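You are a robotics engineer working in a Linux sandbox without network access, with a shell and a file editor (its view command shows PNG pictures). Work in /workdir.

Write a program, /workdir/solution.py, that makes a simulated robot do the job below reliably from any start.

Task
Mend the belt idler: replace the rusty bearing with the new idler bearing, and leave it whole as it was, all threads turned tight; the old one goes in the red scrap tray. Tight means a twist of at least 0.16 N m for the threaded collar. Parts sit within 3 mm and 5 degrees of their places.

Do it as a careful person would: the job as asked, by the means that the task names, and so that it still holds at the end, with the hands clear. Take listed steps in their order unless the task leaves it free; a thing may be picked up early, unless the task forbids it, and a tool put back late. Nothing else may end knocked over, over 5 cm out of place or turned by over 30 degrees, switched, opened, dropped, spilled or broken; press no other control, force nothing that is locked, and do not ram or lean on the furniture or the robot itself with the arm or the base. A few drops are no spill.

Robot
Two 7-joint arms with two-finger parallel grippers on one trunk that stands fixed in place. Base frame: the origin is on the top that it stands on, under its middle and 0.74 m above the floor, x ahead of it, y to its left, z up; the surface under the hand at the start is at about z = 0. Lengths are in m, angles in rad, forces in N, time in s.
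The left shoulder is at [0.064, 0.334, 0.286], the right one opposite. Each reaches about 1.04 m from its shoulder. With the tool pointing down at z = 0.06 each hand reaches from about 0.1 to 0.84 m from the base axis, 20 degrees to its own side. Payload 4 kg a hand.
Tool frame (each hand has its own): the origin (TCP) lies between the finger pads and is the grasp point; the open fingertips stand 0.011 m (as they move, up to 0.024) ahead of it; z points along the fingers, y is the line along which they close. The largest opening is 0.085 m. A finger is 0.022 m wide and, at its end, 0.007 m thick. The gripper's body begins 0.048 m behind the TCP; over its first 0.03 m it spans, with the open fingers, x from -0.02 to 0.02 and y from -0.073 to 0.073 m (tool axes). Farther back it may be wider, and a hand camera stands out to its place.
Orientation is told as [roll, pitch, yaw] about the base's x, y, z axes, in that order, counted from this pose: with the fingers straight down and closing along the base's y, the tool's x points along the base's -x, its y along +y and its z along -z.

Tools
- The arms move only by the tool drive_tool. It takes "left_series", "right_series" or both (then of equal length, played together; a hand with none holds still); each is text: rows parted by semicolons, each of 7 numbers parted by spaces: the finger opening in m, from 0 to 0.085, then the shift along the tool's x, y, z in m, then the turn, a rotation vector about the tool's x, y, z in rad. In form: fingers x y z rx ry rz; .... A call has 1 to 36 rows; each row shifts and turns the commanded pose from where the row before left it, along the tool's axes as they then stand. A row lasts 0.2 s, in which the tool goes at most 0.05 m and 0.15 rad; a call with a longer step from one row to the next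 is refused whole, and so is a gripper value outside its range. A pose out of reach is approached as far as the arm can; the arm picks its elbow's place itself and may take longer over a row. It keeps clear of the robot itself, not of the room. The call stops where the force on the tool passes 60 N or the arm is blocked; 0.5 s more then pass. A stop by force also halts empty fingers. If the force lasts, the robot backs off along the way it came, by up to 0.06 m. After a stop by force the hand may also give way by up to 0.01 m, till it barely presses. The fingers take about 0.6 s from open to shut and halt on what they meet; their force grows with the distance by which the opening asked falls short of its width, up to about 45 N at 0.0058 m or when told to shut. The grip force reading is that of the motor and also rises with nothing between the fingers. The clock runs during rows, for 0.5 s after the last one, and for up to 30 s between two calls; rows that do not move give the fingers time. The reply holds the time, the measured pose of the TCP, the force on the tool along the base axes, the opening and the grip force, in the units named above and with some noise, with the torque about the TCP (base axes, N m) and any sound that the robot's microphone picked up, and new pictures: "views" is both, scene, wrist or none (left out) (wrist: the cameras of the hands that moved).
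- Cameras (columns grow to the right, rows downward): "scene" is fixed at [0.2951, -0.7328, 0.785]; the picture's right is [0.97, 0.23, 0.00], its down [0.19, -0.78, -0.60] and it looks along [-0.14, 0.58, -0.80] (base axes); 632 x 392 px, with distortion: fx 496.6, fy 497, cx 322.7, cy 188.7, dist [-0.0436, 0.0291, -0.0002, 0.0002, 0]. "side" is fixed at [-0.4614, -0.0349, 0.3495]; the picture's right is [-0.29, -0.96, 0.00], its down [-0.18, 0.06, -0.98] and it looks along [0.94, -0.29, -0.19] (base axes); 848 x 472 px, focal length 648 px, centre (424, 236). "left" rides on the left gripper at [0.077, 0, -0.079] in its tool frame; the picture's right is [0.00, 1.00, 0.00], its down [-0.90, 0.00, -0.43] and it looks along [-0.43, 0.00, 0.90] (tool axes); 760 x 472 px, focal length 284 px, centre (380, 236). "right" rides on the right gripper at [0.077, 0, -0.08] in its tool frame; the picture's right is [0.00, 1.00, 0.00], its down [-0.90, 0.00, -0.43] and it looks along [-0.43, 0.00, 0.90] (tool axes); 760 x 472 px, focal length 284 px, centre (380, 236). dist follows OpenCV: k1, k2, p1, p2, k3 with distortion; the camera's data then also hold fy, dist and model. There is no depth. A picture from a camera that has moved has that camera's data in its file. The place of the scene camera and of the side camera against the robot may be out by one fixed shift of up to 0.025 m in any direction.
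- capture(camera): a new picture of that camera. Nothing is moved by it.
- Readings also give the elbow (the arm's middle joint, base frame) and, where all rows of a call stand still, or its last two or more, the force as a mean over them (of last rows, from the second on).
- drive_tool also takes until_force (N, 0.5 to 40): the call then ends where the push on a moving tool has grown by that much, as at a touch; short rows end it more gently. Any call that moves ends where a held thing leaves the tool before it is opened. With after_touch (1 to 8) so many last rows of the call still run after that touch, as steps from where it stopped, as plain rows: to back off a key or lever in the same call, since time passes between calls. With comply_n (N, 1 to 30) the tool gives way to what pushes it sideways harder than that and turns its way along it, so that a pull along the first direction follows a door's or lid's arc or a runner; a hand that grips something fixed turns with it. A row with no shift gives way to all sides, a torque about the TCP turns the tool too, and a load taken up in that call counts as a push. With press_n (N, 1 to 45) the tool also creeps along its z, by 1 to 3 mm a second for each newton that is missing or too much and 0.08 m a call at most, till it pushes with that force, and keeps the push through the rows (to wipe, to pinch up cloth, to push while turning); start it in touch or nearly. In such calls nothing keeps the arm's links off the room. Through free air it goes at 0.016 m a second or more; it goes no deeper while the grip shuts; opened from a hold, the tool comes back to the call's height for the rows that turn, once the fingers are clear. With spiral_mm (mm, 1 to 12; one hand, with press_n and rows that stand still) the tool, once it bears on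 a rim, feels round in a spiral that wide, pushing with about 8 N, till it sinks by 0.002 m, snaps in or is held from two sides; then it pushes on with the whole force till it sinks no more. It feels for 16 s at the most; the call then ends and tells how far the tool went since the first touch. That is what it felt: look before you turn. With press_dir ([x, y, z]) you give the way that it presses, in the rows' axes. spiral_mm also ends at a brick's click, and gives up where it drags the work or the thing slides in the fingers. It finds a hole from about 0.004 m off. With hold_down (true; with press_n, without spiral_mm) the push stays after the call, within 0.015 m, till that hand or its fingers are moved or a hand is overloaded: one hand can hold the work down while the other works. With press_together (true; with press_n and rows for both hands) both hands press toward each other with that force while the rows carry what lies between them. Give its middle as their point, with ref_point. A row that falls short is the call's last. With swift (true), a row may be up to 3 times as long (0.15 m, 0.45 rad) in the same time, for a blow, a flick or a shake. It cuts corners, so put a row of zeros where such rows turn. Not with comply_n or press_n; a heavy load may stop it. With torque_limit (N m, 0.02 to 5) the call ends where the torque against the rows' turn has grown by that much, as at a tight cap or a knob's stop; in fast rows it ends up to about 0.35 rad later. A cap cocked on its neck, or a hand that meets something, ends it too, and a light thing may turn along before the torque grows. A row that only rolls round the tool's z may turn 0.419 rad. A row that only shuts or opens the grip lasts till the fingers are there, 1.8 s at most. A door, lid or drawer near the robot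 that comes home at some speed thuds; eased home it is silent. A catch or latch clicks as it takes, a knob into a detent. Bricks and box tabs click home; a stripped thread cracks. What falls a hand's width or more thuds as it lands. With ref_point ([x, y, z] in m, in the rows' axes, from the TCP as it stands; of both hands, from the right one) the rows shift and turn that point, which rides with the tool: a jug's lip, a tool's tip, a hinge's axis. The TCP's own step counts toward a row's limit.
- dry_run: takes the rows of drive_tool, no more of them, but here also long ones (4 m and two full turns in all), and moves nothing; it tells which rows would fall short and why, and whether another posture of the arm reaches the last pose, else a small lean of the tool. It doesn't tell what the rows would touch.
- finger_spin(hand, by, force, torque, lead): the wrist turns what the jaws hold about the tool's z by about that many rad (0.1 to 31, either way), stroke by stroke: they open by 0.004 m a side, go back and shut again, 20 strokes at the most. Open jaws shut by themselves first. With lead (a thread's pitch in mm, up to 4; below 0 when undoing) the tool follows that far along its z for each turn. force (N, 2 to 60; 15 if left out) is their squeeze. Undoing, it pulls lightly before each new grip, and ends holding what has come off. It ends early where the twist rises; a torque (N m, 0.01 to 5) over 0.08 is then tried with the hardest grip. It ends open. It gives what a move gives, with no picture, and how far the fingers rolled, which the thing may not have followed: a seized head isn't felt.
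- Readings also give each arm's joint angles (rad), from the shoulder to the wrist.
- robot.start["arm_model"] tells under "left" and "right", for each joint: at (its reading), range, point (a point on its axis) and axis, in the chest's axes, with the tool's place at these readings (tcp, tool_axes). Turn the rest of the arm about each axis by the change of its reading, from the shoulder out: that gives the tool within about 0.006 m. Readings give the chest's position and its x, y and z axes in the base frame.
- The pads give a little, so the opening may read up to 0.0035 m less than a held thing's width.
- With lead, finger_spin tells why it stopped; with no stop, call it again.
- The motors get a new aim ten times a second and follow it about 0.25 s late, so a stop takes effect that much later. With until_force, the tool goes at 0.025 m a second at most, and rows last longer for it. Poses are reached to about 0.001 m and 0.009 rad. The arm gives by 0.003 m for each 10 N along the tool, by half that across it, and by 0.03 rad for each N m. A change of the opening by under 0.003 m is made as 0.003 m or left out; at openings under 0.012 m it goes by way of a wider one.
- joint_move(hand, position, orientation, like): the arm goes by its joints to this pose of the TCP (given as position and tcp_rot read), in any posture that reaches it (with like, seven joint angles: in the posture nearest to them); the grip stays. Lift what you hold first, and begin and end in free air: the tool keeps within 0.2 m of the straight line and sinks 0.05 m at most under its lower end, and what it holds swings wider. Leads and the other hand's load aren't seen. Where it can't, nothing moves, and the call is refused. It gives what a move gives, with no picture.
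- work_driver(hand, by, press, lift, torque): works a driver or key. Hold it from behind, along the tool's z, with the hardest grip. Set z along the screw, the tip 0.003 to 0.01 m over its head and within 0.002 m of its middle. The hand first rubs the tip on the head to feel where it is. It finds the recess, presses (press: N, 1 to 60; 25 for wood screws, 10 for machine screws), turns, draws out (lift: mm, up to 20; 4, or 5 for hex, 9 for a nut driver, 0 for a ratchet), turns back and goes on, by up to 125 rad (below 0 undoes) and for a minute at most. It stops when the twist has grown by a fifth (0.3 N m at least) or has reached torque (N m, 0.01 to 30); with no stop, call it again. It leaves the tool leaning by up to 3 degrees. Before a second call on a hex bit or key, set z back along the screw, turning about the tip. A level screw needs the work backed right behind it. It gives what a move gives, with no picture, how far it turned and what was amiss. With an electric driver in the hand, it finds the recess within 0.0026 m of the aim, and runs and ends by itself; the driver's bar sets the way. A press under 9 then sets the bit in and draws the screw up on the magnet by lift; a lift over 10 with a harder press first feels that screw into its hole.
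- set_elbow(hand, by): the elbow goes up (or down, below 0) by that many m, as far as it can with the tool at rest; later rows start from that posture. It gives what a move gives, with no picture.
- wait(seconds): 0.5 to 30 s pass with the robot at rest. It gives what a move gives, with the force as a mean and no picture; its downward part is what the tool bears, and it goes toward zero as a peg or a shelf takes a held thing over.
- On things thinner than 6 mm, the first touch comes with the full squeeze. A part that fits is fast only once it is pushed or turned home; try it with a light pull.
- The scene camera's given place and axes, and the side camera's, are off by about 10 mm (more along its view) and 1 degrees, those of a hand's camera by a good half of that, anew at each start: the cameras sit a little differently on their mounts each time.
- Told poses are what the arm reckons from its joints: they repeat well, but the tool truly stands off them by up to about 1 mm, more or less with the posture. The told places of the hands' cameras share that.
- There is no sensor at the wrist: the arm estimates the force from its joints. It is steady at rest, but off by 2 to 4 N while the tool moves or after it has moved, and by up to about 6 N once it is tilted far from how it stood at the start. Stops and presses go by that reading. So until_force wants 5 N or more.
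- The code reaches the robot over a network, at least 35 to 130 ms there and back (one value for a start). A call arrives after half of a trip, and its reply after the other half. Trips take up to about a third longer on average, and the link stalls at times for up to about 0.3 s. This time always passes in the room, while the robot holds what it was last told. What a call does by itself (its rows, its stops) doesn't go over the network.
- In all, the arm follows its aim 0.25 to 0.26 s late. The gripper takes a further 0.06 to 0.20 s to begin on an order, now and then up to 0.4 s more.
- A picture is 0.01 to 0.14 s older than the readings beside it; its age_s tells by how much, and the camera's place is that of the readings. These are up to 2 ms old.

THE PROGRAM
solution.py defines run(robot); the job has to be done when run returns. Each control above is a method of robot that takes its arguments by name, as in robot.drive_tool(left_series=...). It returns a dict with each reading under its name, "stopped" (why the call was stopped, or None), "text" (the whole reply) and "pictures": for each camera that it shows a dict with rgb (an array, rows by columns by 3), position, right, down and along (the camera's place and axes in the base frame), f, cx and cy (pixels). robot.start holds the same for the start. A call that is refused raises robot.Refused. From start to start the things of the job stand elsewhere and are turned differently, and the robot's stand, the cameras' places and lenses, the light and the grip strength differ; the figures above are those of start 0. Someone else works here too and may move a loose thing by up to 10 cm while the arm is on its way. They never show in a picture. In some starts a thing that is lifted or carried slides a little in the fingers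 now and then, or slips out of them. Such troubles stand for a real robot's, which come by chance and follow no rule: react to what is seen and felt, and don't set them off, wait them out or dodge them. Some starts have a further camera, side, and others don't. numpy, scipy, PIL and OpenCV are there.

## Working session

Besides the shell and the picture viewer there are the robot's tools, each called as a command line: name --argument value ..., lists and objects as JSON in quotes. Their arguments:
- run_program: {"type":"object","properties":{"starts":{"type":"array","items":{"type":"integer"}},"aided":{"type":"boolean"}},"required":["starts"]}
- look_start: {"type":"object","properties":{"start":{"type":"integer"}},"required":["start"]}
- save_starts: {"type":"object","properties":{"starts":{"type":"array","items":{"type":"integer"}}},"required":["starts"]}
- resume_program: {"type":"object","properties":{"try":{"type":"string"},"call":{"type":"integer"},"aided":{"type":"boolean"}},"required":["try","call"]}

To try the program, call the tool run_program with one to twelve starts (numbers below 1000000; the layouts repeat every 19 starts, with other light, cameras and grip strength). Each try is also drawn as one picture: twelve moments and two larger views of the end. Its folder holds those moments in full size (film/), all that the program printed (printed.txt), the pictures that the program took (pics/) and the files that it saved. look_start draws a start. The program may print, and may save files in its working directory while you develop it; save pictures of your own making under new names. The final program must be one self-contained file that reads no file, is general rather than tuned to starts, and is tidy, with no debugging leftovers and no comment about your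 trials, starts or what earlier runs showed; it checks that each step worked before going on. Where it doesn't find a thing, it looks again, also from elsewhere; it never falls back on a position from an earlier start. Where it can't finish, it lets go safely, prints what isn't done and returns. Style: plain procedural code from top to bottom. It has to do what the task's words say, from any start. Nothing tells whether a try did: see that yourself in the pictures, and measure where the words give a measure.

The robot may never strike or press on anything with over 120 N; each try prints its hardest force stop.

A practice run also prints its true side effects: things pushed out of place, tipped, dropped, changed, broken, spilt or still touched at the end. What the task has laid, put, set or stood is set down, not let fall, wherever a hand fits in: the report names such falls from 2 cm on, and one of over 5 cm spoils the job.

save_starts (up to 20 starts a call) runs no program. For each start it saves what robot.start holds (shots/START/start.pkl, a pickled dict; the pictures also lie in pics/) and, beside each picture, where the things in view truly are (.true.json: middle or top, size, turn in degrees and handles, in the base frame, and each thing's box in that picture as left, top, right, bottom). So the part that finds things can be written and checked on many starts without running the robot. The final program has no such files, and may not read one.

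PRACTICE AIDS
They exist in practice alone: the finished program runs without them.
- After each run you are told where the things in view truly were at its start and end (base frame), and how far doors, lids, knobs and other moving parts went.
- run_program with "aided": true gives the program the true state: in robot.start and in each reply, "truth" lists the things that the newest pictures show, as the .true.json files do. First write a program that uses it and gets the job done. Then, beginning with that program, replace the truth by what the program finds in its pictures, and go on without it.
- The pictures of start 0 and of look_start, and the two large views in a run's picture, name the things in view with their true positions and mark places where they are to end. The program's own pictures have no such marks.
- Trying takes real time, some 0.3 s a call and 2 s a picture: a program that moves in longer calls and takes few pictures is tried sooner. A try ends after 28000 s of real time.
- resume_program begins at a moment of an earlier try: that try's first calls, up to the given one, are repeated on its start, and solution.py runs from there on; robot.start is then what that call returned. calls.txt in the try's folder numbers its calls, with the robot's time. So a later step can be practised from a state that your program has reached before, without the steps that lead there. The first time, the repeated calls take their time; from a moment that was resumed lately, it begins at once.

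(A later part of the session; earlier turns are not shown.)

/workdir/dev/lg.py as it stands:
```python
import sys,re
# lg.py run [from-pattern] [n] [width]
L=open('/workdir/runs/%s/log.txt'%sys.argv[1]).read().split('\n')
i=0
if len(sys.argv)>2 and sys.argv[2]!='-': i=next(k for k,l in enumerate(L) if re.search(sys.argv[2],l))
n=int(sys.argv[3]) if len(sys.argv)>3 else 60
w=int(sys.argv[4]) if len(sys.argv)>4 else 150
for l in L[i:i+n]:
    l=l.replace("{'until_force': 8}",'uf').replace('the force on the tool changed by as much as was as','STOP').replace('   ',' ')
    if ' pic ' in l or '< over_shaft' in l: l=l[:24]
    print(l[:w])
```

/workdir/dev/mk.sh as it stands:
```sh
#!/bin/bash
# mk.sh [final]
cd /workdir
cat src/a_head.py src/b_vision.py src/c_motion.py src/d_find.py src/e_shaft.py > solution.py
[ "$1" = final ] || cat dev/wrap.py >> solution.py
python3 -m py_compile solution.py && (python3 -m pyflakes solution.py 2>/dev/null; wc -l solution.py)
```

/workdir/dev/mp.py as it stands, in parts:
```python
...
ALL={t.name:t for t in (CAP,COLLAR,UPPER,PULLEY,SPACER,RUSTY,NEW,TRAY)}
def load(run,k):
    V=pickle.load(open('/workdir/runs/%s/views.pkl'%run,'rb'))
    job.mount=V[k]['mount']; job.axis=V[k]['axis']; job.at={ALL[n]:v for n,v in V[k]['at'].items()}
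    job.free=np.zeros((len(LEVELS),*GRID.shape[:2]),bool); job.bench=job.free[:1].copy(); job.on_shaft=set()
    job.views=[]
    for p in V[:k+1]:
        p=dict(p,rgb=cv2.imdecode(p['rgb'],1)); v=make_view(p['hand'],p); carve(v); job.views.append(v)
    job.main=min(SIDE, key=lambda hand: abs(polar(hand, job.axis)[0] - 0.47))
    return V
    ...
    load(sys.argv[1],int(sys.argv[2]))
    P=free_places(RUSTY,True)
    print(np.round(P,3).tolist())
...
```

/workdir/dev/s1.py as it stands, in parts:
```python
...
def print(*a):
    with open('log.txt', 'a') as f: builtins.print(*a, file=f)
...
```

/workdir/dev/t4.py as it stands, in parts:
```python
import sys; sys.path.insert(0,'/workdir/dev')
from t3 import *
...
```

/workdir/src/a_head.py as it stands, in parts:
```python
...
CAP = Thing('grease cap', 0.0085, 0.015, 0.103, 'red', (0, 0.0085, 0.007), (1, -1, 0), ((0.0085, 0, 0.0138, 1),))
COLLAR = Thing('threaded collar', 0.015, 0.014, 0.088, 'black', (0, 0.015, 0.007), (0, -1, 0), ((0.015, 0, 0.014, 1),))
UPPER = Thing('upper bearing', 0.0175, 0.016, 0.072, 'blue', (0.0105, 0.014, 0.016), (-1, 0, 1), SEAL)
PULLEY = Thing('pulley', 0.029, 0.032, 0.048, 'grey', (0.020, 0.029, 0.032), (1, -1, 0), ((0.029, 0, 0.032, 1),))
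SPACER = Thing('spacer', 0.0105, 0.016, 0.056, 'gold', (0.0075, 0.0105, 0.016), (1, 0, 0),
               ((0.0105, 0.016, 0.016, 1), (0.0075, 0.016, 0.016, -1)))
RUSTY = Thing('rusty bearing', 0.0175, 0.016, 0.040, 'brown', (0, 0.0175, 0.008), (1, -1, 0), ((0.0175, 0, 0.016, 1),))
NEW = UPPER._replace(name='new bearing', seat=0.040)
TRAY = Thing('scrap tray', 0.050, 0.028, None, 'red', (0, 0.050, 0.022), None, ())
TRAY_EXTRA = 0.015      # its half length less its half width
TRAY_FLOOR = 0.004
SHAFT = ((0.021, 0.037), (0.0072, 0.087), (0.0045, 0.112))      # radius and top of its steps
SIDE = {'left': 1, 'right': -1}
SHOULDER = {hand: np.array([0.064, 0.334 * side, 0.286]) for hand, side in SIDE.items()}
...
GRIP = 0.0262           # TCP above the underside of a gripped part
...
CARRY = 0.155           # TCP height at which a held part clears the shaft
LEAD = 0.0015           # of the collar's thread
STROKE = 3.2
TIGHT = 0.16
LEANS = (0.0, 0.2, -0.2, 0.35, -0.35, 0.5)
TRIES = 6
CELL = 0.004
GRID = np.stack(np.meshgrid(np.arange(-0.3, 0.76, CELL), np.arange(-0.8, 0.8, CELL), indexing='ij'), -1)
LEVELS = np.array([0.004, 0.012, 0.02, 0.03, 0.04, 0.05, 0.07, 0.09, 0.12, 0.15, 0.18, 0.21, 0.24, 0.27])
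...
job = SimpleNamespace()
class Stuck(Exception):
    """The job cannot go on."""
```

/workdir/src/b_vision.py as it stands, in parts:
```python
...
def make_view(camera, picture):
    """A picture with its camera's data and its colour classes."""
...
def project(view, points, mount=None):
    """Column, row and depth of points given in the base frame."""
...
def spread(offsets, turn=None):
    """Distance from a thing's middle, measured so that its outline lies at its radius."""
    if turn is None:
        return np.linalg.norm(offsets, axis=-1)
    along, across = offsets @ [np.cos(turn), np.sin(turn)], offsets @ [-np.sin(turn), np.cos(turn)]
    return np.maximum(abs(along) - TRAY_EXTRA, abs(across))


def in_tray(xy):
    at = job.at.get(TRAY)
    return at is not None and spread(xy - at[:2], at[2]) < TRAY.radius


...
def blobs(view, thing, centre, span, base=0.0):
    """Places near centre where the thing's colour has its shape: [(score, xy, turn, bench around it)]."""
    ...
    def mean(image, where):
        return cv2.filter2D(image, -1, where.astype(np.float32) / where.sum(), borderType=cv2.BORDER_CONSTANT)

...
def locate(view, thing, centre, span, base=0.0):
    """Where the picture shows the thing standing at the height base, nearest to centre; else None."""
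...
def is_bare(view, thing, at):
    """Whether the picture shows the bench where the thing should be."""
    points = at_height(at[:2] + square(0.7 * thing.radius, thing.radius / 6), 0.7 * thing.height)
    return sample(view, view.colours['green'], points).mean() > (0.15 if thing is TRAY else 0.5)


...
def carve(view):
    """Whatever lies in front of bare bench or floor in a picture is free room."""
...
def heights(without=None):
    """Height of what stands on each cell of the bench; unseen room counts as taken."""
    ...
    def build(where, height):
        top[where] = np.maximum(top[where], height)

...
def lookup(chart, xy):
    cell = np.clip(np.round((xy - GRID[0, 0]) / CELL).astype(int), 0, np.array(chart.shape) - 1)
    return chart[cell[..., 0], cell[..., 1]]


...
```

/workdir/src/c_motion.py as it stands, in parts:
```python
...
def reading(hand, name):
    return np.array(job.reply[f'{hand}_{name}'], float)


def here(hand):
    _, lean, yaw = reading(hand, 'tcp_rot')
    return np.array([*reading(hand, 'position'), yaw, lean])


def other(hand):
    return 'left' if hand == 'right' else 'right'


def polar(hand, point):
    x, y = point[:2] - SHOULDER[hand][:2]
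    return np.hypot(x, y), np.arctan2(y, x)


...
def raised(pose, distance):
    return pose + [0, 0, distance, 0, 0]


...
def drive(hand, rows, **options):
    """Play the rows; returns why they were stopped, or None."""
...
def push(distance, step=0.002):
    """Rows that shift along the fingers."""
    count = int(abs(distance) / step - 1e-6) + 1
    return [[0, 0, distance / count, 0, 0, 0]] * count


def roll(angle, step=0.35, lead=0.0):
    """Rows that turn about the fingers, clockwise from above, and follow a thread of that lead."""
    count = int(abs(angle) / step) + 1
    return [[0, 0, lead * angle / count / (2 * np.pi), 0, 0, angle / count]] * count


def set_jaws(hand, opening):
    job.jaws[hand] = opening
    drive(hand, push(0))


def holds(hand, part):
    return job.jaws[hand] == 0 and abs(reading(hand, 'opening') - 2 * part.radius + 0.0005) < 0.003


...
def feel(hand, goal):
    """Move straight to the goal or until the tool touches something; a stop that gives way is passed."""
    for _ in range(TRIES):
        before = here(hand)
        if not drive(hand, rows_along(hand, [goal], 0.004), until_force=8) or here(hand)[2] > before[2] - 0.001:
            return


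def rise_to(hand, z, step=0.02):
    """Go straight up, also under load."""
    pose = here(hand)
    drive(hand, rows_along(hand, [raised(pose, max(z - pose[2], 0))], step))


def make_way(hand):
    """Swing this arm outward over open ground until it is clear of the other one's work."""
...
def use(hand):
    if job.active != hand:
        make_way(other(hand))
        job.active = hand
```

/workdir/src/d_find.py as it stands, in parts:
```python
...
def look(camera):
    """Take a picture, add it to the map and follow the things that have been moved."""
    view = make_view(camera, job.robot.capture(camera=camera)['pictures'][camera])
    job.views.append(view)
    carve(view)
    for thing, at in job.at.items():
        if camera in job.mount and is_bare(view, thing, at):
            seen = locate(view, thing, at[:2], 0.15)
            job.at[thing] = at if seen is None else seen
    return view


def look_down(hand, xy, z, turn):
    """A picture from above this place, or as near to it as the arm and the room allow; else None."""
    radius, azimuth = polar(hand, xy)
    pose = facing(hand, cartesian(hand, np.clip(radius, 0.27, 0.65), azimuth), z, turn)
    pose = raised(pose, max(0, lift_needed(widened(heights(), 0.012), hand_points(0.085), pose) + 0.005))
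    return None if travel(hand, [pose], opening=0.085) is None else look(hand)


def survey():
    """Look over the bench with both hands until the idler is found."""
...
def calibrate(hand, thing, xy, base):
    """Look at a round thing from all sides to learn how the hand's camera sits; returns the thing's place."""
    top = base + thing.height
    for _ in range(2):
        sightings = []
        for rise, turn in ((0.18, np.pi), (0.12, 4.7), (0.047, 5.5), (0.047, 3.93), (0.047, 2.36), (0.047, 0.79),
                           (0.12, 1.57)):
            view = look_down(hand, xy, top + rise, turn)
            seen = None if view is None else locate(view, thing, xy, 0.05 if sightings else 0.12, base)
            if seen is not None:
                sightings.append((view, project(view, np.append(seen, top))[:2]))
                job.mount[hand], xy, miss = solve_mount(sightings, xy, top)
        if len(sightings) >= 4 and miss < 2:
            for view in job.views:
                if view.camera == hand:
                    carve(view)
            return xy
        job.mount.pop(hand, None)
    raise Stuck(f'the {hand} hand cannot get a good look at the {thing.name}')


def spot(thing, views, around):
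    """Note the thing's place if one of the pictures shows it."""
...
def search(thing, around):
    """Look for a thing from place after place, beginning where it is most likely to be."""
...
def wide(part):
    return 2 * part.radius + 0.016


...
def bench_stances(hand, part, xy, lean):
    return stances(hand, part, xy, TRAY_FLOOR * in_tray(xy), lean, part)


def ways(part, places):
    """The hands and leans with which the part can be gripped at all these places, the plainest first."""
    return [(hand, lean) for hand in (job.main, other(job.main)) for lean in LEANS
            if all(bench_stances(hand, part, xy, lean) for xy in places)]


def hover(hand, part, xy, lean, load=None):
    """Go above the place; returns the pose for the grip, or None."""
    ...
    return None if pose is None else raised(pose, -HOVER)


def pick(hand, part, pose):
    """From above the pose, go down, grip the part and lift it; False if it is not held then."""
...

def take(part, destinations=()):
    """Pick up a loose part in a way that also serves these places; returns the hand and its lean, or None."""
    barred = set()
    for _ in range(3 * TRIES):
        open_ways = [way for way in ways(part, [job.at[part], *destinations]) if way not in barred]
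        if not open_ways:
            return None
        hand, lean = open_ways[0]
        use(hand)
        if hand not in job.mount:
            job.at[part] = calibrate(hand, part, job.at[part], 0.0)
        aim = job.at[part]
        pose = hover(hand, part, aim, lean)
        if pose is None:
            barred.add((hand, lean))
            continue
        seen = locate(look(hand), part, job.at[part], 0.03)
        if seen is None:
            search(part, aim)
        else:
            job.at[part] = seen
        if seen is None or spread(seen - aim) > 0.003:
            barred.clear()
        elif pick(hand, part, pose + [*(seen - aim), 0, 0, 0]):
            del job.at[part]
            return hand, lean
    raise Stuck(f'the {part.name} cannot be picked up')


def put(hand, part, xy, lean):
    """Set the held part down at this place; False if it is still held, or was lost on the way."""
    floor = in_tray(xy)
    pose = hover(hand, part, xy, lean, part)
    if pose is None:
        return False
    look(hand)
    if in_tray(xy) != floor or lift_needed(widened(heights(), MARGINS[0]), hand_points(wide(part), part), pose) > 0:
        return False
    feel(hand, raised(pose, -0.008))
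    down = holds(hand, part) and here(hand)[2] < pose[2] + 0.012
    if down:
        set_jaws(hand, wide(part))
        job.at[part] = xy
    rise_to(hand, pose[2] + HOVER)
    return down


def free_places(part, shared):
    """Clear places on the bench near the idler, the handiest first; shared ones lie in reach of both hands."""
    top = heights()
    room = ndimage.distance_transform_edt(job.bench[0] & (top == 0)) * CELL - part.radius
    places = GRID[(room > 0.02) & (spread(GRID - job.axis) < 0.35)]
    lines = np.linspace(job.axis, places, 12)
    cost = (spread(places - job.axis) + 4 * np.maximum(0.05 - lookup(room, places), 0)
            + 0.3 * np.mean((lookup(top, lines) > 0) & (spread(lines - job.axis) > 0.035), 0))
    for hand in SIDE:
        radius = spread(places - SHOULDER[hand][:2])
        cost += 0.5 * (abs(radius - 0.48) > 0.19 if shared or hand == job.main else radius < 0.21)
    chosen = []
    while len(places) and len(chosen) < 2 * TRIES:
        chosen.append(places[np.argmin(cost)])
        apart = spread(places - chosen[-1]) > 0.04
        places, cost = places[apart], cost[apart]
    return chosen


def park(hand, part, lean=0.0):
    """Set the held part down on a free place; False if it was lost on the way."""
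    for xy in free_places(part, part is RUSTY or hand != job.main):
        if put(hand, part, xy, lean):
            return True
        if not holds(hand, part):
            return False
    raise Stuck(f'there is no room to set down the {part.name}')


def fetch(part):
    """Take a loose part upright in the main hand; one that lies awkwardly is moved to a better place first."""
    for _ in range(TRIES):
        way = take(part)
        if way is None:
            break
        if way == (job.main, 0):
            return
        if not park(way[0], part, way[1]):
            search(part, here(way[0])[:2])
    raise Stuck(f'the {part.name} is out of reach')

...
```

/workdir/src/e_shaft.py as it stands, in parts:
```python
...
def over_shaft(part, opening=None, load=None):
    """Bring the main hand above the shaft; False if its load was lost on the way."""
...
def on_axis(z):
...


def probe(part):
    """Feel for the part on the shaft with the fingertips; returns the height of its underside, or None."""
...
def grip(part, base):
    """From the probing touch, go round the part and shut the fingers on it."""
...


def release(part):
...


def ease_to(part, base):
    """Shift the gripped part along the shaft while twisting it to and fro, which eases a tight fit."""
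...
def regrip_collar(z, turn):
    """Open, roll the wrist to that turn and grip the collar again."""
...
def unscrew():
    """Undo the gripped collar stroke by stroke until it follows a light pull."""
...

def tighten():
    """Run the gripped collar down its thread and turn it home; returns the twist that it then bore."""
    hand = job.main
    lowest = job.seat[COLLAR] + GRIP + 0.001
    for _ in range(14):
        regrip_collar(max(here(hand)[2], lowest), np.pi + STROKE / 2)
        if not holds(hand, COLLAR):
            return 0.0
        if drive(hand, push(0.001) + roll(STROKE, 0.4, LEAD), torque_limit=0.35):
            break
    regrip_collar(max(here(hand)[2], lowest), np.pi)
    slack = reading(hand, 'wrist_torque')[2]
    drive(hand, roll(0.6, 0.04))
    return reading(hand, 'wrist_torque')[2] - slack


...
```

View /workdir/view/map.png

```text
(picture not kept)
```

View /workdir/view/vw.png

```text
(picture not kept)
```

```bash
cd /workdir; python3 dev/lg.py 021_start10 '> tighten' 26 150; echo; python3 dev/lg.py 021_start1 '> tighten' 70 120 | tail -42
```

```text
  > tighten
  #322 r t513 180.6 60.4 120.3 y-1.87 l0.00 w3.1 F -0 0 0 T-0.17 o46.3/0  
  #323 r t515 181.3 61.2 120.3 y-0.25 l0.00 w3.9 F 1 -1 1 T0.03 o46.3/0  
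  #324 r t516 180.3 60.1 120.5 y-0.26 l-0.00 w3.9 F 1 1 1 T-0.11 o46.3/0  
  #325 r t517 180.6 60.0 120.3 y-0.26 l-0.00 w3.9 F 0 2 2 T-0.06 o29.6/44  
  #326 r t521 180.2 60.0 119.3 y2.82 l0.00 w2.0 F -1 -2 2 T-0.23 o29.1/44 {'torque_limit': 0.35} 
  #327 r t522 180.5 59.9 118.2 y2.82 l-0.00 w2.0 F -0 0 -0 T-0.16 o46.3/0  
  #328 r t525 180.6 60.0 118.1 y-0.26 l0.00 w4.0 F 0 0 0 T-0.05 o46.3/0  
  #329 r t525 180.6 60.1 119.6 y-0.26 l0.00 w4.0 F 1 1 0 T-0.11 o46.3/0  
  #330 r t527 181.0 60.0 119.6 y-0.26 l-0.00 w4.0 F 1 -3 0 T-0.29 o29.6/43  
  #331 r t530 180.1 59.8 118.7 y-2.26 l0.00 w3.0 F -2 -0 0 T0.06 o29.6/44 {'torque_limit': 0.35} the torque grew by the amount asked; the commanded  
  #332 r t532 180.1 59.8 118.7 y-2.26 l0.00 w3.0 F -1 0 0 T0.08 o46.3/0  
  #333 r t532 179.7 59.6 118.4 y-1.86 l-0.00 w3.4 F -1 -1 -0 T-0.24 o46.3/0  
  #334 r t533 181.5 60.9 119.8 y-1.87 l-0.00 w3.4 F -1 0 -1 T-0.32 o46.3/0  
  #335 r t534 180.8 61.1 119.6 y-1.86 l0.00 w3.4 F -2 1 0 T-0.21 o29.6/44  
  #336 r t538 181.6 60.7 119.5 y-2.46 l0.00 w2.9 F 0 0 -0 T-0.04 o29.6/44  
  < tighten 0.1700 idl(180 60 48|0) pul(180 60 64|0) idl(180 60 80|0) col(180 60 100|0) cap(180 -29 8|0) tra(316 -126 14|0)
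  #337 r t539 181.6 60.7 119.5 y-2.46 l0.00 w2.9 F 0 0 -0 T-0.08 o46.3/0  
  #338 r t540 180.8 60.4 154.9 y-2.46 l0.00 w2.8 F -1 1 -0 T-0.15 o46.3/0  
  > probe collar
  > over_shaft collar 0.0180
  #340 r t542 181.5 61.0 154.8 y-1.86 l0.00 w3.4 F -0 0 0 T-0.23 o18.5/0  
  #341 r t543 180.9 60.1 154.9 y-1.85 l0.00 w3.4 F 1 0 0 T-0.20 o18.5/0  
  < over_shaft True idl(
  #342 r t545 180.6 60.1 131.4 y-1.86 l-0.01 w3.4 F -0 0 1 T-0.01 o18.5/0 uf STOP  
  #343 r t547 180.6 60.1 131.4 y-1.86 l-0.01 w3.4 F 0 0 1 T0.07 o18.5/0 uf STOP  

  #342 r t544 178.7 110.7 115.5 y-0.23 l-0.00 w4.0 F 1 -2 1 T0.04 o46.4/0  
  #343 r t546 179.9 110.1 115.4 y-0.23 l-0.00 w4.0 F 4 -2 1 T0.03 o30.0/44  
  #344 r t549 179.6 110.0 114.3 y2.85 l0.00 w2.1 F 2 -3 3 T0.15 o30.0/43 {'torque_limit': 0.35} 
  #345 r t550 179.1 109.9 113.8 y2.86 l0.00 w2.1 F 0 -1 1 T0.19 o46.7/0  
  #346 r t553 179.6 110.2 113.4 y-0.23 l-0.00 w3.8 F 0 -1 1 T0.06 o46.4/0  
  #347 r t554 177.7 109.8 115.7 y-0.23 l-0.00 w3.8 F 1 -1 1 T0.02 o46.7/0  
  #348 r t555 178.0 110.6 115.9 y-0.23 l0.00 w3.8 F 2 1 2 T0.08 o30.0/44  
  #349 r t558 181.7 109.5 114.6 y2.86 l0.00 w2.2 F 4 -3 5 T0.12 o30.0/44 {'torque_limit': 0.35} 
  #350 r t559 181.6 109.5 114.5 y2.86 l0.00 w2.2 F 0 -0 2 T0.09 o45.6/0  
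  #351 r t562 178.7 109.4 114.3 y-0.22 l0.00 w4.1 F 0 -1 1 T0.08 o45.6/0  
  #352 r t563 179.0 110.3 114.7 y-0.23 l0.00 w4.1 F 0 -2 0 T0.03 o45.6/0  
  #353 r t564 179.1 110.4 114.8 y-0.23 l0.00 w4.1 F 0 -3 1 T0.01 o29.6/44  
  #354 r t567 180.0 110.3 113.5 y-3.03 l0.00 w2.3 F -0 -2 2 T-0.07 o29.6/44 {'torque_limit': 0.35} the torque grew by th
  #355 r t568 180.4 110.3 114.2 y-3.03 l0.00 w2.3 F 1 -2 1 T0.02 o46.4/0  
  #356 r t570 181.3 110.6 114.7 y-1.82 l0.01 w2.9 F 1 -1 1 T0.15 o46.4/0  
  #357 r t570 178.5 110.2 114.7 y-1.83 l-0.00 w2.9 F 1 -2 2 T0.16 o46.4/0  
  #358 r t572 179.4 108.7 114.6 y-1.83 l-0.00 w2.9 F 2 -2 2 T0.20 o29.6/44  
  #359 r t576 178.1 108.9 114.4 y-2.42 l-0.01 w2.4 F 3 -2 0 T0.31 o30.0/44  
  < tighten 0.1100 idl(180 110 48|0) pul(180 110 64|0) idl(180 110 80|0) col(180 110 95|0) cap(137 32 8|0) tra(130 -170 
  #360 r t577 178.2 110.0 115.1 y-2.43 l-0.01 w2.4 F 0 -1 1 T-0.02 o46.0/0  
  #361 r t578 178.4 109.2 155.1 y-2.43 l-0.00 w2.4 F 1 -2 1 T-0.04 o46.0/0  
  > probe collar
  > over_shaft collar 0.0180
  #363 r t580 178.7 110.2 154.8 y-1.82 l-0.01 w2.9 F 1 -1 1 T0.09 o18.1/0  
  #364 r t580 178.9 110.1 154.8 y-1.82 l-0.00 w2.9 F 1 -2 1 T0.07 o18.1/0  
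  < over_shaft True idl(
  #365 r t583 178.9 110.7 126.8 y-1.82 l-0.00 w2.9 F 1 -2 2 T0.15 o18.1/0 uf STOP  
  #366 r t584 178.7 110.4 126.8 y-1.82 l0.01 w2.9 F -0 -1 2 T0.09 o18.1/0 uf STOP  
  < probe 0.0883 idl(180 110 48|0) pul(180 110 64|0) idl(180 110 80|0) col(180 110 95|0) cap(137 32 8|0) tra(130 -170 14
  #367 r t585 178.7 110.4 155.4 y-1.82 l0.01 w2.9 F 1 -2 2 T-0.01 o18.1/0  
  > probe collar
  > over_shaft collar 0.0180
  #369 r t586 178.9 110.2 154.5 y-1.82 l-0.00 w2.9 F 0 -2 -0 T0.08 o18.1/0  
  #370 r t587 178.8 110.1 154.4 y-1.83 l-0.00 w2.9 F 0 -1 0 T0.04 o18.1/0  
  < over_shaft True idl(
  #371 r t589 179.2 110.0 126.8 y-1.82 l-0.01 w2.9 F 0 -2 3 T0.12 o18.1/0 uf STOP  
  #372 r t591 179.1 109.9 126.8 y-1.82 l-0.00 w2.9 F 0 -2 2 T0.10 o18.1/1 uf STOP  
  < probe 0.0883 idl(180 110 48|0) pul(180 110 64|0) idl(180 110 80|0) col(180 110 95|0) cap(137 32 8|0) tra(130 -170 14
  #373 r t592 179.4 110.0 129.9 y-1.82 l-0.00 w2.9 F 0 -1 1 T-0.01 o18.1/0  
  #374 r t593 179.5 110.0 130.0 y-1.82 l0.00 w2.9 F 1 -2 0 T0.01 o46.0/0  
  #375 r t594 178.6 109.9 113.8 y-1.82 l0.01 w2.9 F 1 -1 2 T0.15 o46.0/0 uf 
  #376 r t595 179.6 109.7 113.8 y-1.82 l0.01 w2.9 F 4 -3 3 T0.12 o29.6/44  
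```

```bash
cd /workdir; python3 - <<'EOF'
import glob,re
for f in sorted(glob.glob('runs/0[12][0-9]_start*/log.txt')):
    L=open(f).read().split('\n')
    for i,l in enumerate(L):
        if '< tighten' in l:
            g=lambda s: re.search(r'T(-?\d\.\d\d)',s).group(1)
            try:
                p=next(x for x in L[i:] if '< probe' in x).split()[2]
                print(f.split('/')[1], 'before',g(L[i-2]),'end',g(L[i-1]),'opened',g(L[i+1]),'diff %.2f'%(float(g(L[i-1]))-float(g(L[i+1]))), re.search(r'o\S+',L[i-1]).group(0),p)
            except Exception as e: print(f,e)
EOF
ls runs/021_start1; tail -5 runs/021_start1/calls.txt | cut -c1-200; cat runs/021_start1/*.txt | grep -i -m5 'collar.*turn\|went' | cut -c1-300
```

```text
018_start0 before 0.34 end 0.32 opened 0.00 diff 0.32 o30.0/45 0.0880
018_start13 before 0.42 end 0.40 opened 0.06 diff 0.34 o29.9/44 0.0878
018_start4 before -0.12 end -0.07 opened -0.19 diff 0.12 o29.9/42 0.0883
021_start0 before 0.11 end 0.41 opened 0.10 diff 0.31 o30.0/45 0.0882
021_start1 before 0.20 end 0.31 opened -0.02 diff 0.33 o30.0/44 0.0883
021_start1 before 0.00 end 0.46 opened 0.18 diff 0.28 o30.0/44 0.0883
021_start10 before -0.21 end -0.04 opened -0.08 diff 0.04 o29.6/44 0.0929
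021_start10 before -0.07 end 0.07 opened -0.12 diff 0.19 o29.9/44 0.0885
021_start10 before -0.23 end 0.09 opened -0.09 diff 0.18 o29.9/44 0.0883
021_start11 before 0.11 end 0.50 opened 0.07 diff 0.43 o29.7/38 0.0878
021_start15 before 0.02 end 0.28 opened 0.02 diff 0.26 o30.0/38 0.0878
021_start18 before 0.12 end 0.39 opened 0.15 diff 0.24 o30.0/33 0.0887
021_start2 before -0.24 end 0.04 opened -0.30 diff 0.34 o30.0/39 0.0882
021_start3 before 0.11 end 0.53 opened 0.14 diff 0.39 o29.9/42 0.0880
021_start6 before 0.01 end 0.41 opened 0.00 diff 0.41 o30.0/43 0.0886
021_start7 before 0.04 end 0.29 opened 0.02 diff 0.27 o30.1/41 0.0873
calls.txt
film
film.png
log.txt
pics
printed.txt
solution.py
views.pkl
421 650.3 s drive_tool
422 651.5 s drive_tool
423 652.2 s drive_tool
424 653.0 s drive_tool
425 654.5 s drive_tool
```

```bash
cd /workdir; cp -r src dev/src_021; python3 - <<'EOF'
import re
def sub(f,a,b):
    s=open('src/'+f).read(); assert s.count(a)==1,(f,a,s.count(a)); open('src/'+f,'w').write(s.replace(a,b))

# the map: parts that are not on the bench count as on the shaft
sub('a_head.py',"TRAY_EXTRA = 0.015 ","STACK = (CAP, COLLAR, PULLEY, SPACER, RUSTY)       # from the top; the upper bearing comes off with the pulley\nTRAY_EXTRA = 0.015 ")
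sub('b_vision.py',"""    for thing, at in job.at.items():
        outside = spread(GRID - at[:2], *at[2:]) - thing.radius
        if thing is TRAY:
            build(abs(outside + 0.002) < 0.003, thing.height)
        elif thing is not without:
            build(outside < 0.001, thing.height + 0.008 * (thing is PULLEY))
    if without is not SHAFT:
        for radius, height in [*SHAFT, *((part.radius, part.seat + part.height) for part in job.on_shaft)]:
            build(from_axis < radius + 0.001, height)
""","""    for thing in (*STACK, NEW, UPPER, TRAY):
        height = thing.height + UPPER.height / 2 * (thing is PULLEY)
        if thing in job.at and thing is not without:
            outside = spread(GRID - job.at[thing][:2], *job.at[thing][2:]) - thing.radius
            build(abs(outside + 0.002) < 0.003 if thing is TRAY else outside < 0.001, height)
        elif thing not in job.at and thing not in (UPPER, TRAY) and without is not SHAFT:
            build(from_axis < thing.radius + 0.001, thing.seat + height)
    for radius, height in SHAFT if without is not SHAFT else ():
        build(from_axis < radius + 0.001, height)
""")

sub('d_find.py','''    """Look at a round thing from all sides to learn how the hand's camera sits; returns the thing's place."""''',
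'''    """Look at a round thing from all sides to learn how the hand's camera sits; returns its place, or None."""''')
sub('d_find.py',"""    raise Stuck(f'the {hand} hand cannot get a good look at the {thing.name}')
""","""    return None
""")
s=open('src/d_find.py').read()
i=s.index('def take(part'); j=s.index('def put(hand')
s=s[:i]+'''def take(part, destinations=()):
    """Pick up a loose part in a way that also serves these places; returns the hand and its lean, or None."""
    barred, confirmed = set(), False
    for _ in range(3 * TRIES):
        aim = job.at[part]
        open_ways = [way for way in ways(part, [aim, *destinations]) if way not in barred]
        if not open_ways:
            return None
        hand, lean = open_ways[0]
        use(hand)
        if hand not in job.mount and calibrate(hand, part, aim, 0.0) is None:
            barred.update((hand, lean) for lean in LEANS)
            continue
        pose = hover(hand, part, aim, lean)
        if pose is None:
            barred.add((hand, lean))
            continue
        view = look(hand)
        seen = locate(view, part, job.at[part], 0.03)
        if seen is None and confirmed and not is_bare(view, part, aim):
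            seen = aim
        if seen is None:
            search(part, aim)
        else:
            job.at[part] = seen
        confirmed = seen is None and spread(job.at[part] - aim) < 0.003
        if spread(job.at[part] - aim) > 0.003:
            barred.clear()
        elif seen is not None and pick(hand, part, pose + [*(seen - aim), 0, 0, 0]):
            del job.at[part]
            return hand, lean
    raise Stuck(f'the {part.name} cannot be picked up')


'''+s[j:]
i=s.index('def free_places(')
s=s[:i]+'''def free_places(part, shared):
    """Clear places on the bench near the idler, the handiest first; shared ones lie in reach of both hands."""
    top = heights()
    room = ndimage.distance_transform_edt(job.bench[0] & (top == 0)) * CELL - part.radius
    places = GRID[room > 0.02]
    lines = np.linspace(job.axis, places, 12)
    cost = (spread(places - job.axis) + 4 * np.maximum(0.05 - lookup(room, places), 0)
            + 0.3 * np.mean((lookup(top, lines) > 0) & (spread(lines - job.axis) > 0.035), 0))
    for hand in SIDE:
        radius = spread(places - SHOULDER[hand][:2])
        cost += 0.3 * (radius < 0.21) + 0.5 * (abs(radius - 0.48) > 0.2) * (shared or hand == job.main)
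    while len(places):
        best = places[np.argmin(cost)]
        yield best
        apart = spread(places - best) > 0.03
        places, cost = places[apart], cost[apart]


def park(hand, part, lean=0.0):
    """Set the held part down where it is wanted next; False if it was lost on the way."""
    tray = job.at[TRAY][:2]
    if part is RUSTY and (put(hand, part, tray, lean) or put(hand, part, job.at[TRAY][:2], lean)):
        return True
    for xy in free_places(part, part is RUSTY or hand != job.main):
        if not holds(hand, part):
            return False
        if (part is RUSTY or bench_stances(job.main, part, xy, 0.0)) and put(hand, part, xy, lean):
            return True
    raise Stuck(f'there is no room to set down the {part.name}')


def fetch(part):
    """Take a loose part upright in the main hand; one that lies awkwardly is moved to a better place first."""
    for _ in range(TRIES):
        way = take(part)
        if way is None:
            break
        if way == (job.main, 0):
            return
        if not park(way[0], part, way[1]):
            search(part, here(way[0])[:2])
    raise Stuck(f'the {part.name} is out of reach')


def is_scrapped():
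    """Whether a picture shows the rusty bearing in the tray."""
    for turn in (np.pi, 1.6, 4.7):
        view = look_down(job.active, job.at[TRAY][:2], 0.14, turn)
        found = [] if view is None else blobs(view, RUSTY, job.at[TRAY][:2], TRAY.radius, TRAY_FLOOR)
        if any(in_tray(xy) for _, xy, _, _ in found):
            return True
    return False


def scrap():
    """See that the rusty bearing gets into the tray, from hand to hand by way of the bench if need be."""
    for _ in range(TRIES):
        if in_tray(job.at[RUSTY]):
            if is_scrapped():
                return
            search(RUSTY, job.at[RUSTY])
        way = take(RUSTY, [job.at[TRAY][:2]]) or take(RUSTY)
        if way is None:
            break
        if not park(way[0], RUSTY, way[1]):
            search(RUSTY, here(way[0])[:2])
    raise Stuck('the rusty bearing cannot be brought to the tray')


'''
open('src/d_find.py','w').write(s)

s=open('src/e_shaft.py').read()
i=s.index('def tighten():')
s=s[:i]+'''def screw_on(angle, step, **options):
    """Turn the collar down its thread by one stroke and let go; True if it bore the twist that is asked."""
    hand = job.main
    regrip_collar(max(here(hand)[2], job.seat[COLLAR] + GRIP + 0.001), np.pi + angle / 2)
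    stopped = drive(hand, push(0.001) + roll(angle, step, LEAD), **options)
    borne = reading(hand, 'wrist_torque')[2]
    set_jaws(hand, wide(COLLAR))
    return bool(stopped) or borne - reading(hand, 'wrist_torque')[2] > TIGHT


def tighten():
    """Run the collar down until it stops, and prove it with a slow stroke on which the pads slip."""
    return any(screw_on(STROKE, 0.4, torque_limit=0.35) and screw_on(0.6, 0.04) for _ in range(14))


def remove(part):
    """Take the topmost part off the shaft and set it down."""
    hand, last_held = job.main, job.axis
    for _ in range(TRIES):
        base = probe(part)
        if base is None and part not in job.seat:
            raise Stuck(f'the {part.name} is not on the shaft')
        if base is None:
            return search(part, last_held)
        job.seat.setdefault(part, base)
        grip(part, base)
        if part is COLLAR:
            unscrew()
        elif part is not CAP:
            ease_to(part, min(base + 0.015, 0.09) if part is PULLEY else 0.09)
        if holds(hand, part):
            rise_to(hand, CARRY, 0.004)
        if holds(hand, part) and here(hand)[2] > CARRY - 0.015 and park(hand, part):
            return
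        last_held = here(hand)[:2]
        release(part)
    raise Stuck(f'the {part.name} does not come off')


def insert(part):
    """Lower the held part onto the shaft as far as it goes easily."""
    hand = job.main
    feel(hand, on_axis(part.seat + GRIP - 0.008))
    entered = {NEW: 0.086, COLLAR: 0.106, CAP: 0.109}.get(part, 0.07)
    if here(hand)[2] - GRIP > entered and holds(hand, part):
        drive(hand, push(0) * 3, press_n=12, spiral_mm=4)
        feel(hand, on_axis(part.seat + GRIP - 0.008))
    if part is NEW:
        ease_to(part, job.seat[part])


def mount(part):
    """Put a part on the shaft and make sure that it sits as low as it did before."""
    hand, last_held = job.main, job.axis
    for _ in range(TRIES):
        if part in job.at:
            fetch(part)
            if over_shaft(part, load=part):
                insert(part)
            last_held = here(hand)[:2]
            release(part)
        base = probe(part)
        if base is None:
            search(part, last_held)
            continue
        tight = True
        if part is COLLAR:
            grip(part, base)
            tight = tighten()
            release(part)
            base = probe(part)
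        elif part is CAP or base > job.seat[part] + 0.0007:
            drive(hand, push(0) * 12, press_n=42)
            drive(hand, push(-0.025, 0.005))
            base = probe(part)
        rise_to(hand, CARRY)
        if base is not None and abs(base - job.seat[part]) > 0.0012:
            remove(part)
        elif base is not None and tight:
            return
    raise Stuck(f'the {part.name} does not go home')


# ---------------------------------------------------------------- the job

def begin(robot):
    job.robot, job.reply = robot, robot.start
    job.jaws = {hand: min(float(reading(hand, 'opening')), 0.085) for hand in SIDE}
    job.mount, job.at, job.seat = {}, {}, {}
    job.axis, job.active = np.zeros(2), None
    job.free = np.zeros((len(LEVELS), *GRID.shape[:2]), bool)
    job.bench = job.free[:1].copy()
    job.views = deque((make_view(camera, picture) for camera, picture in robot.start['pictures'].items()
                       if camera != 'side'), 16)
    for view in job.views:
        carve(view)


def find_work():
    """Find the idler's shaft, choose the hand that works on it, and find the tray and the new bearing."""
    job.axis = survey()
    job.main = min(SIDE, key=lambda hand: abs(polar(hand, job.axis)[0] - 0.47))
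    use(job.main)
    axis = calibrate(job.main, CAP, job.axis, CAP.seat)
    if axis is None:
        raise Stuck('the idler cannot be seen well enough')
    job.axis = axis
    for thing in (TRAY, NEW):
        if not spot(thing, reversed(job.views), job.axis):
            search(thing, job.axis)
    make_way(other(job.active))


def let_go():
    """Set down whatever is held, open the fingers and lift the hands clear."""
    for hand in SIDE:
        if job.jaws[hand] == 0 and reading(hand, 'opening') > 0.005:
            feel(hand, raised(here(hand), GRIP - 0.003 - here(hand)[2]))
            set_jaws(hand, min(reading(hand, 'opening') + 0.016, 0.085))
        rise_to(hand, 0.25)


def run(robot):
    begin(robot)
    undone = ['taking off the rusty bearing', 'building up the idler', 'scrapping the rusty bearing']
    try:
        find_work()
        for part in STACK:
            remove(part)
        undone.pop(0)

        job.seat[NEW], job.seat[UPPER] = job.seat[RUSTY], job.seat[COLLAR] - UPPER.height
        for part in (NEW, SPACER, PULLEY, UPPER, COLLAR, CAP):
            mount(part)
        undone.pop(0)

        scrap()
    except (Stuck, robot.Refused) as trouble:
        print(f'Stopped: {trouble}. Not done: {", ".join(undone)}.')
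    let_go()
'''
open('src/e_shaft.py','w').write(s)
EOF
sed -i 's/; job.on_shaft=set()//; s/P=free_places(RUSTY,True)/P=[p for p in free_places(RUSTY,True) if bench_stances(job.main,RUSTY,p,0.0)]/' dev/mp.py
dev/mk.sh; time python3 dev/mp.py 021_start5 15
cat > dev/t5.py <<'EOF'
# is the rusty bearing seen in the tray?
import sys,glob; sys.path.insert(0,'/workdir/dev')
from mp import *
for f in sorted(glob.glob('/workdir/runs/021*/views.pkl')):
    V=pickle.load(open(f,'rb')); out=[]
    for p in V:
        if TRAY.name not in p['at'] or p['hand'] not in p['mount']: continue
        job.mount=p['mount']; job.at={ALL[n]:v for n,v in p['at'].items()}
        v=make_view(p['hand'],dict(p,rgb=cv2.imdecode(p['rgb'],1)))
        u,w,d=project(v,np.append(job.at[TRAY][:2],0.01))
        if not(60<u<700 and 40<w<300): continue
        inside=RUSTY in job.at and in_tray(job.at[RUSTY])
        b=[s for s,xy,_,_ in blobs(v,RUSTY,job.at[TRAY][:2],TRAY.radius,TRAY_FLOOR) if in_tray(xy)]
        out.append('%s%s'%('IN' if inside else 'held' if p['held'] else 'no',['%.2f'%s for s in b[:1]]))
    print(f.split('/')[-2],' '.join(out).replace("'",''))
EOF
python3 dev/t5.py
```

```text
1022 solution.py
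[[-0.104, -0.108], [-0.128, -0.128], [-0.132, -0.096], [-0.156, -0.116], [0.12, 0.052], [-0.16, -0.084], [-0.152, -0.148], [-0.184, -0.064], [-0.188, -0.096], [0.312, 0.164], [-0.156, -0.052], [-0.184, -0.128], [0.284, 0.152], [-0.204, -0.04], [-0.212, -0.076], [0.096, -0.124], [0.064, -0.124], [-0.056, -0.16], [-0.028, -0.144], [0.004, -0.132], [-0.084, -0.172], [0.08, -0.096], [-0.076, -0.136], [0.128, -0.12], [-0.052, -0.116], [-0.104, -0.148], [0.032, -0.12], [-0.02, -0.112], [-0.116, -0.176], [0.244, -0.32], [0.14, 0.076], [0.048, -0.212], [0.004, -0.212], [0.06, -0.184], [0.024, -0.188], [-0.024, -0.2], [0.264, 0.176], [0.076, -0.152], [0.0, -0.168], [-0.036, -0.228], [0.04, -0.16], [-0.056, -0.192], [-0.044, -0.26], [0.088, -0.196], [0.276, -0.328], [0.108, -0.152], [-0.068, -0.22], [-0.096, -0.2]]
021_start0 held[] held[] no[] held[0.42] IN[0.62] IN[0.62]
021_start1 held[]
021_start10 held[] held[] held[0.42] IN[0.58] IN[0.60] IN[0.62] IN[0.63] IN[0.60]
021_start11 held[]
021_start15 held[]
021_start16 held[0.49]
021_start18 held[]
021_start2 held[0.45]
021_start3 held[0.31]
021_start5 
021_start6 held[] held[] no[] held[0.40] IN[0.68]
021_start7 held[] held[0.55] IN[0.60]
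real	0m20.047s
user	0m19.802s
sys	0m0.771s
```

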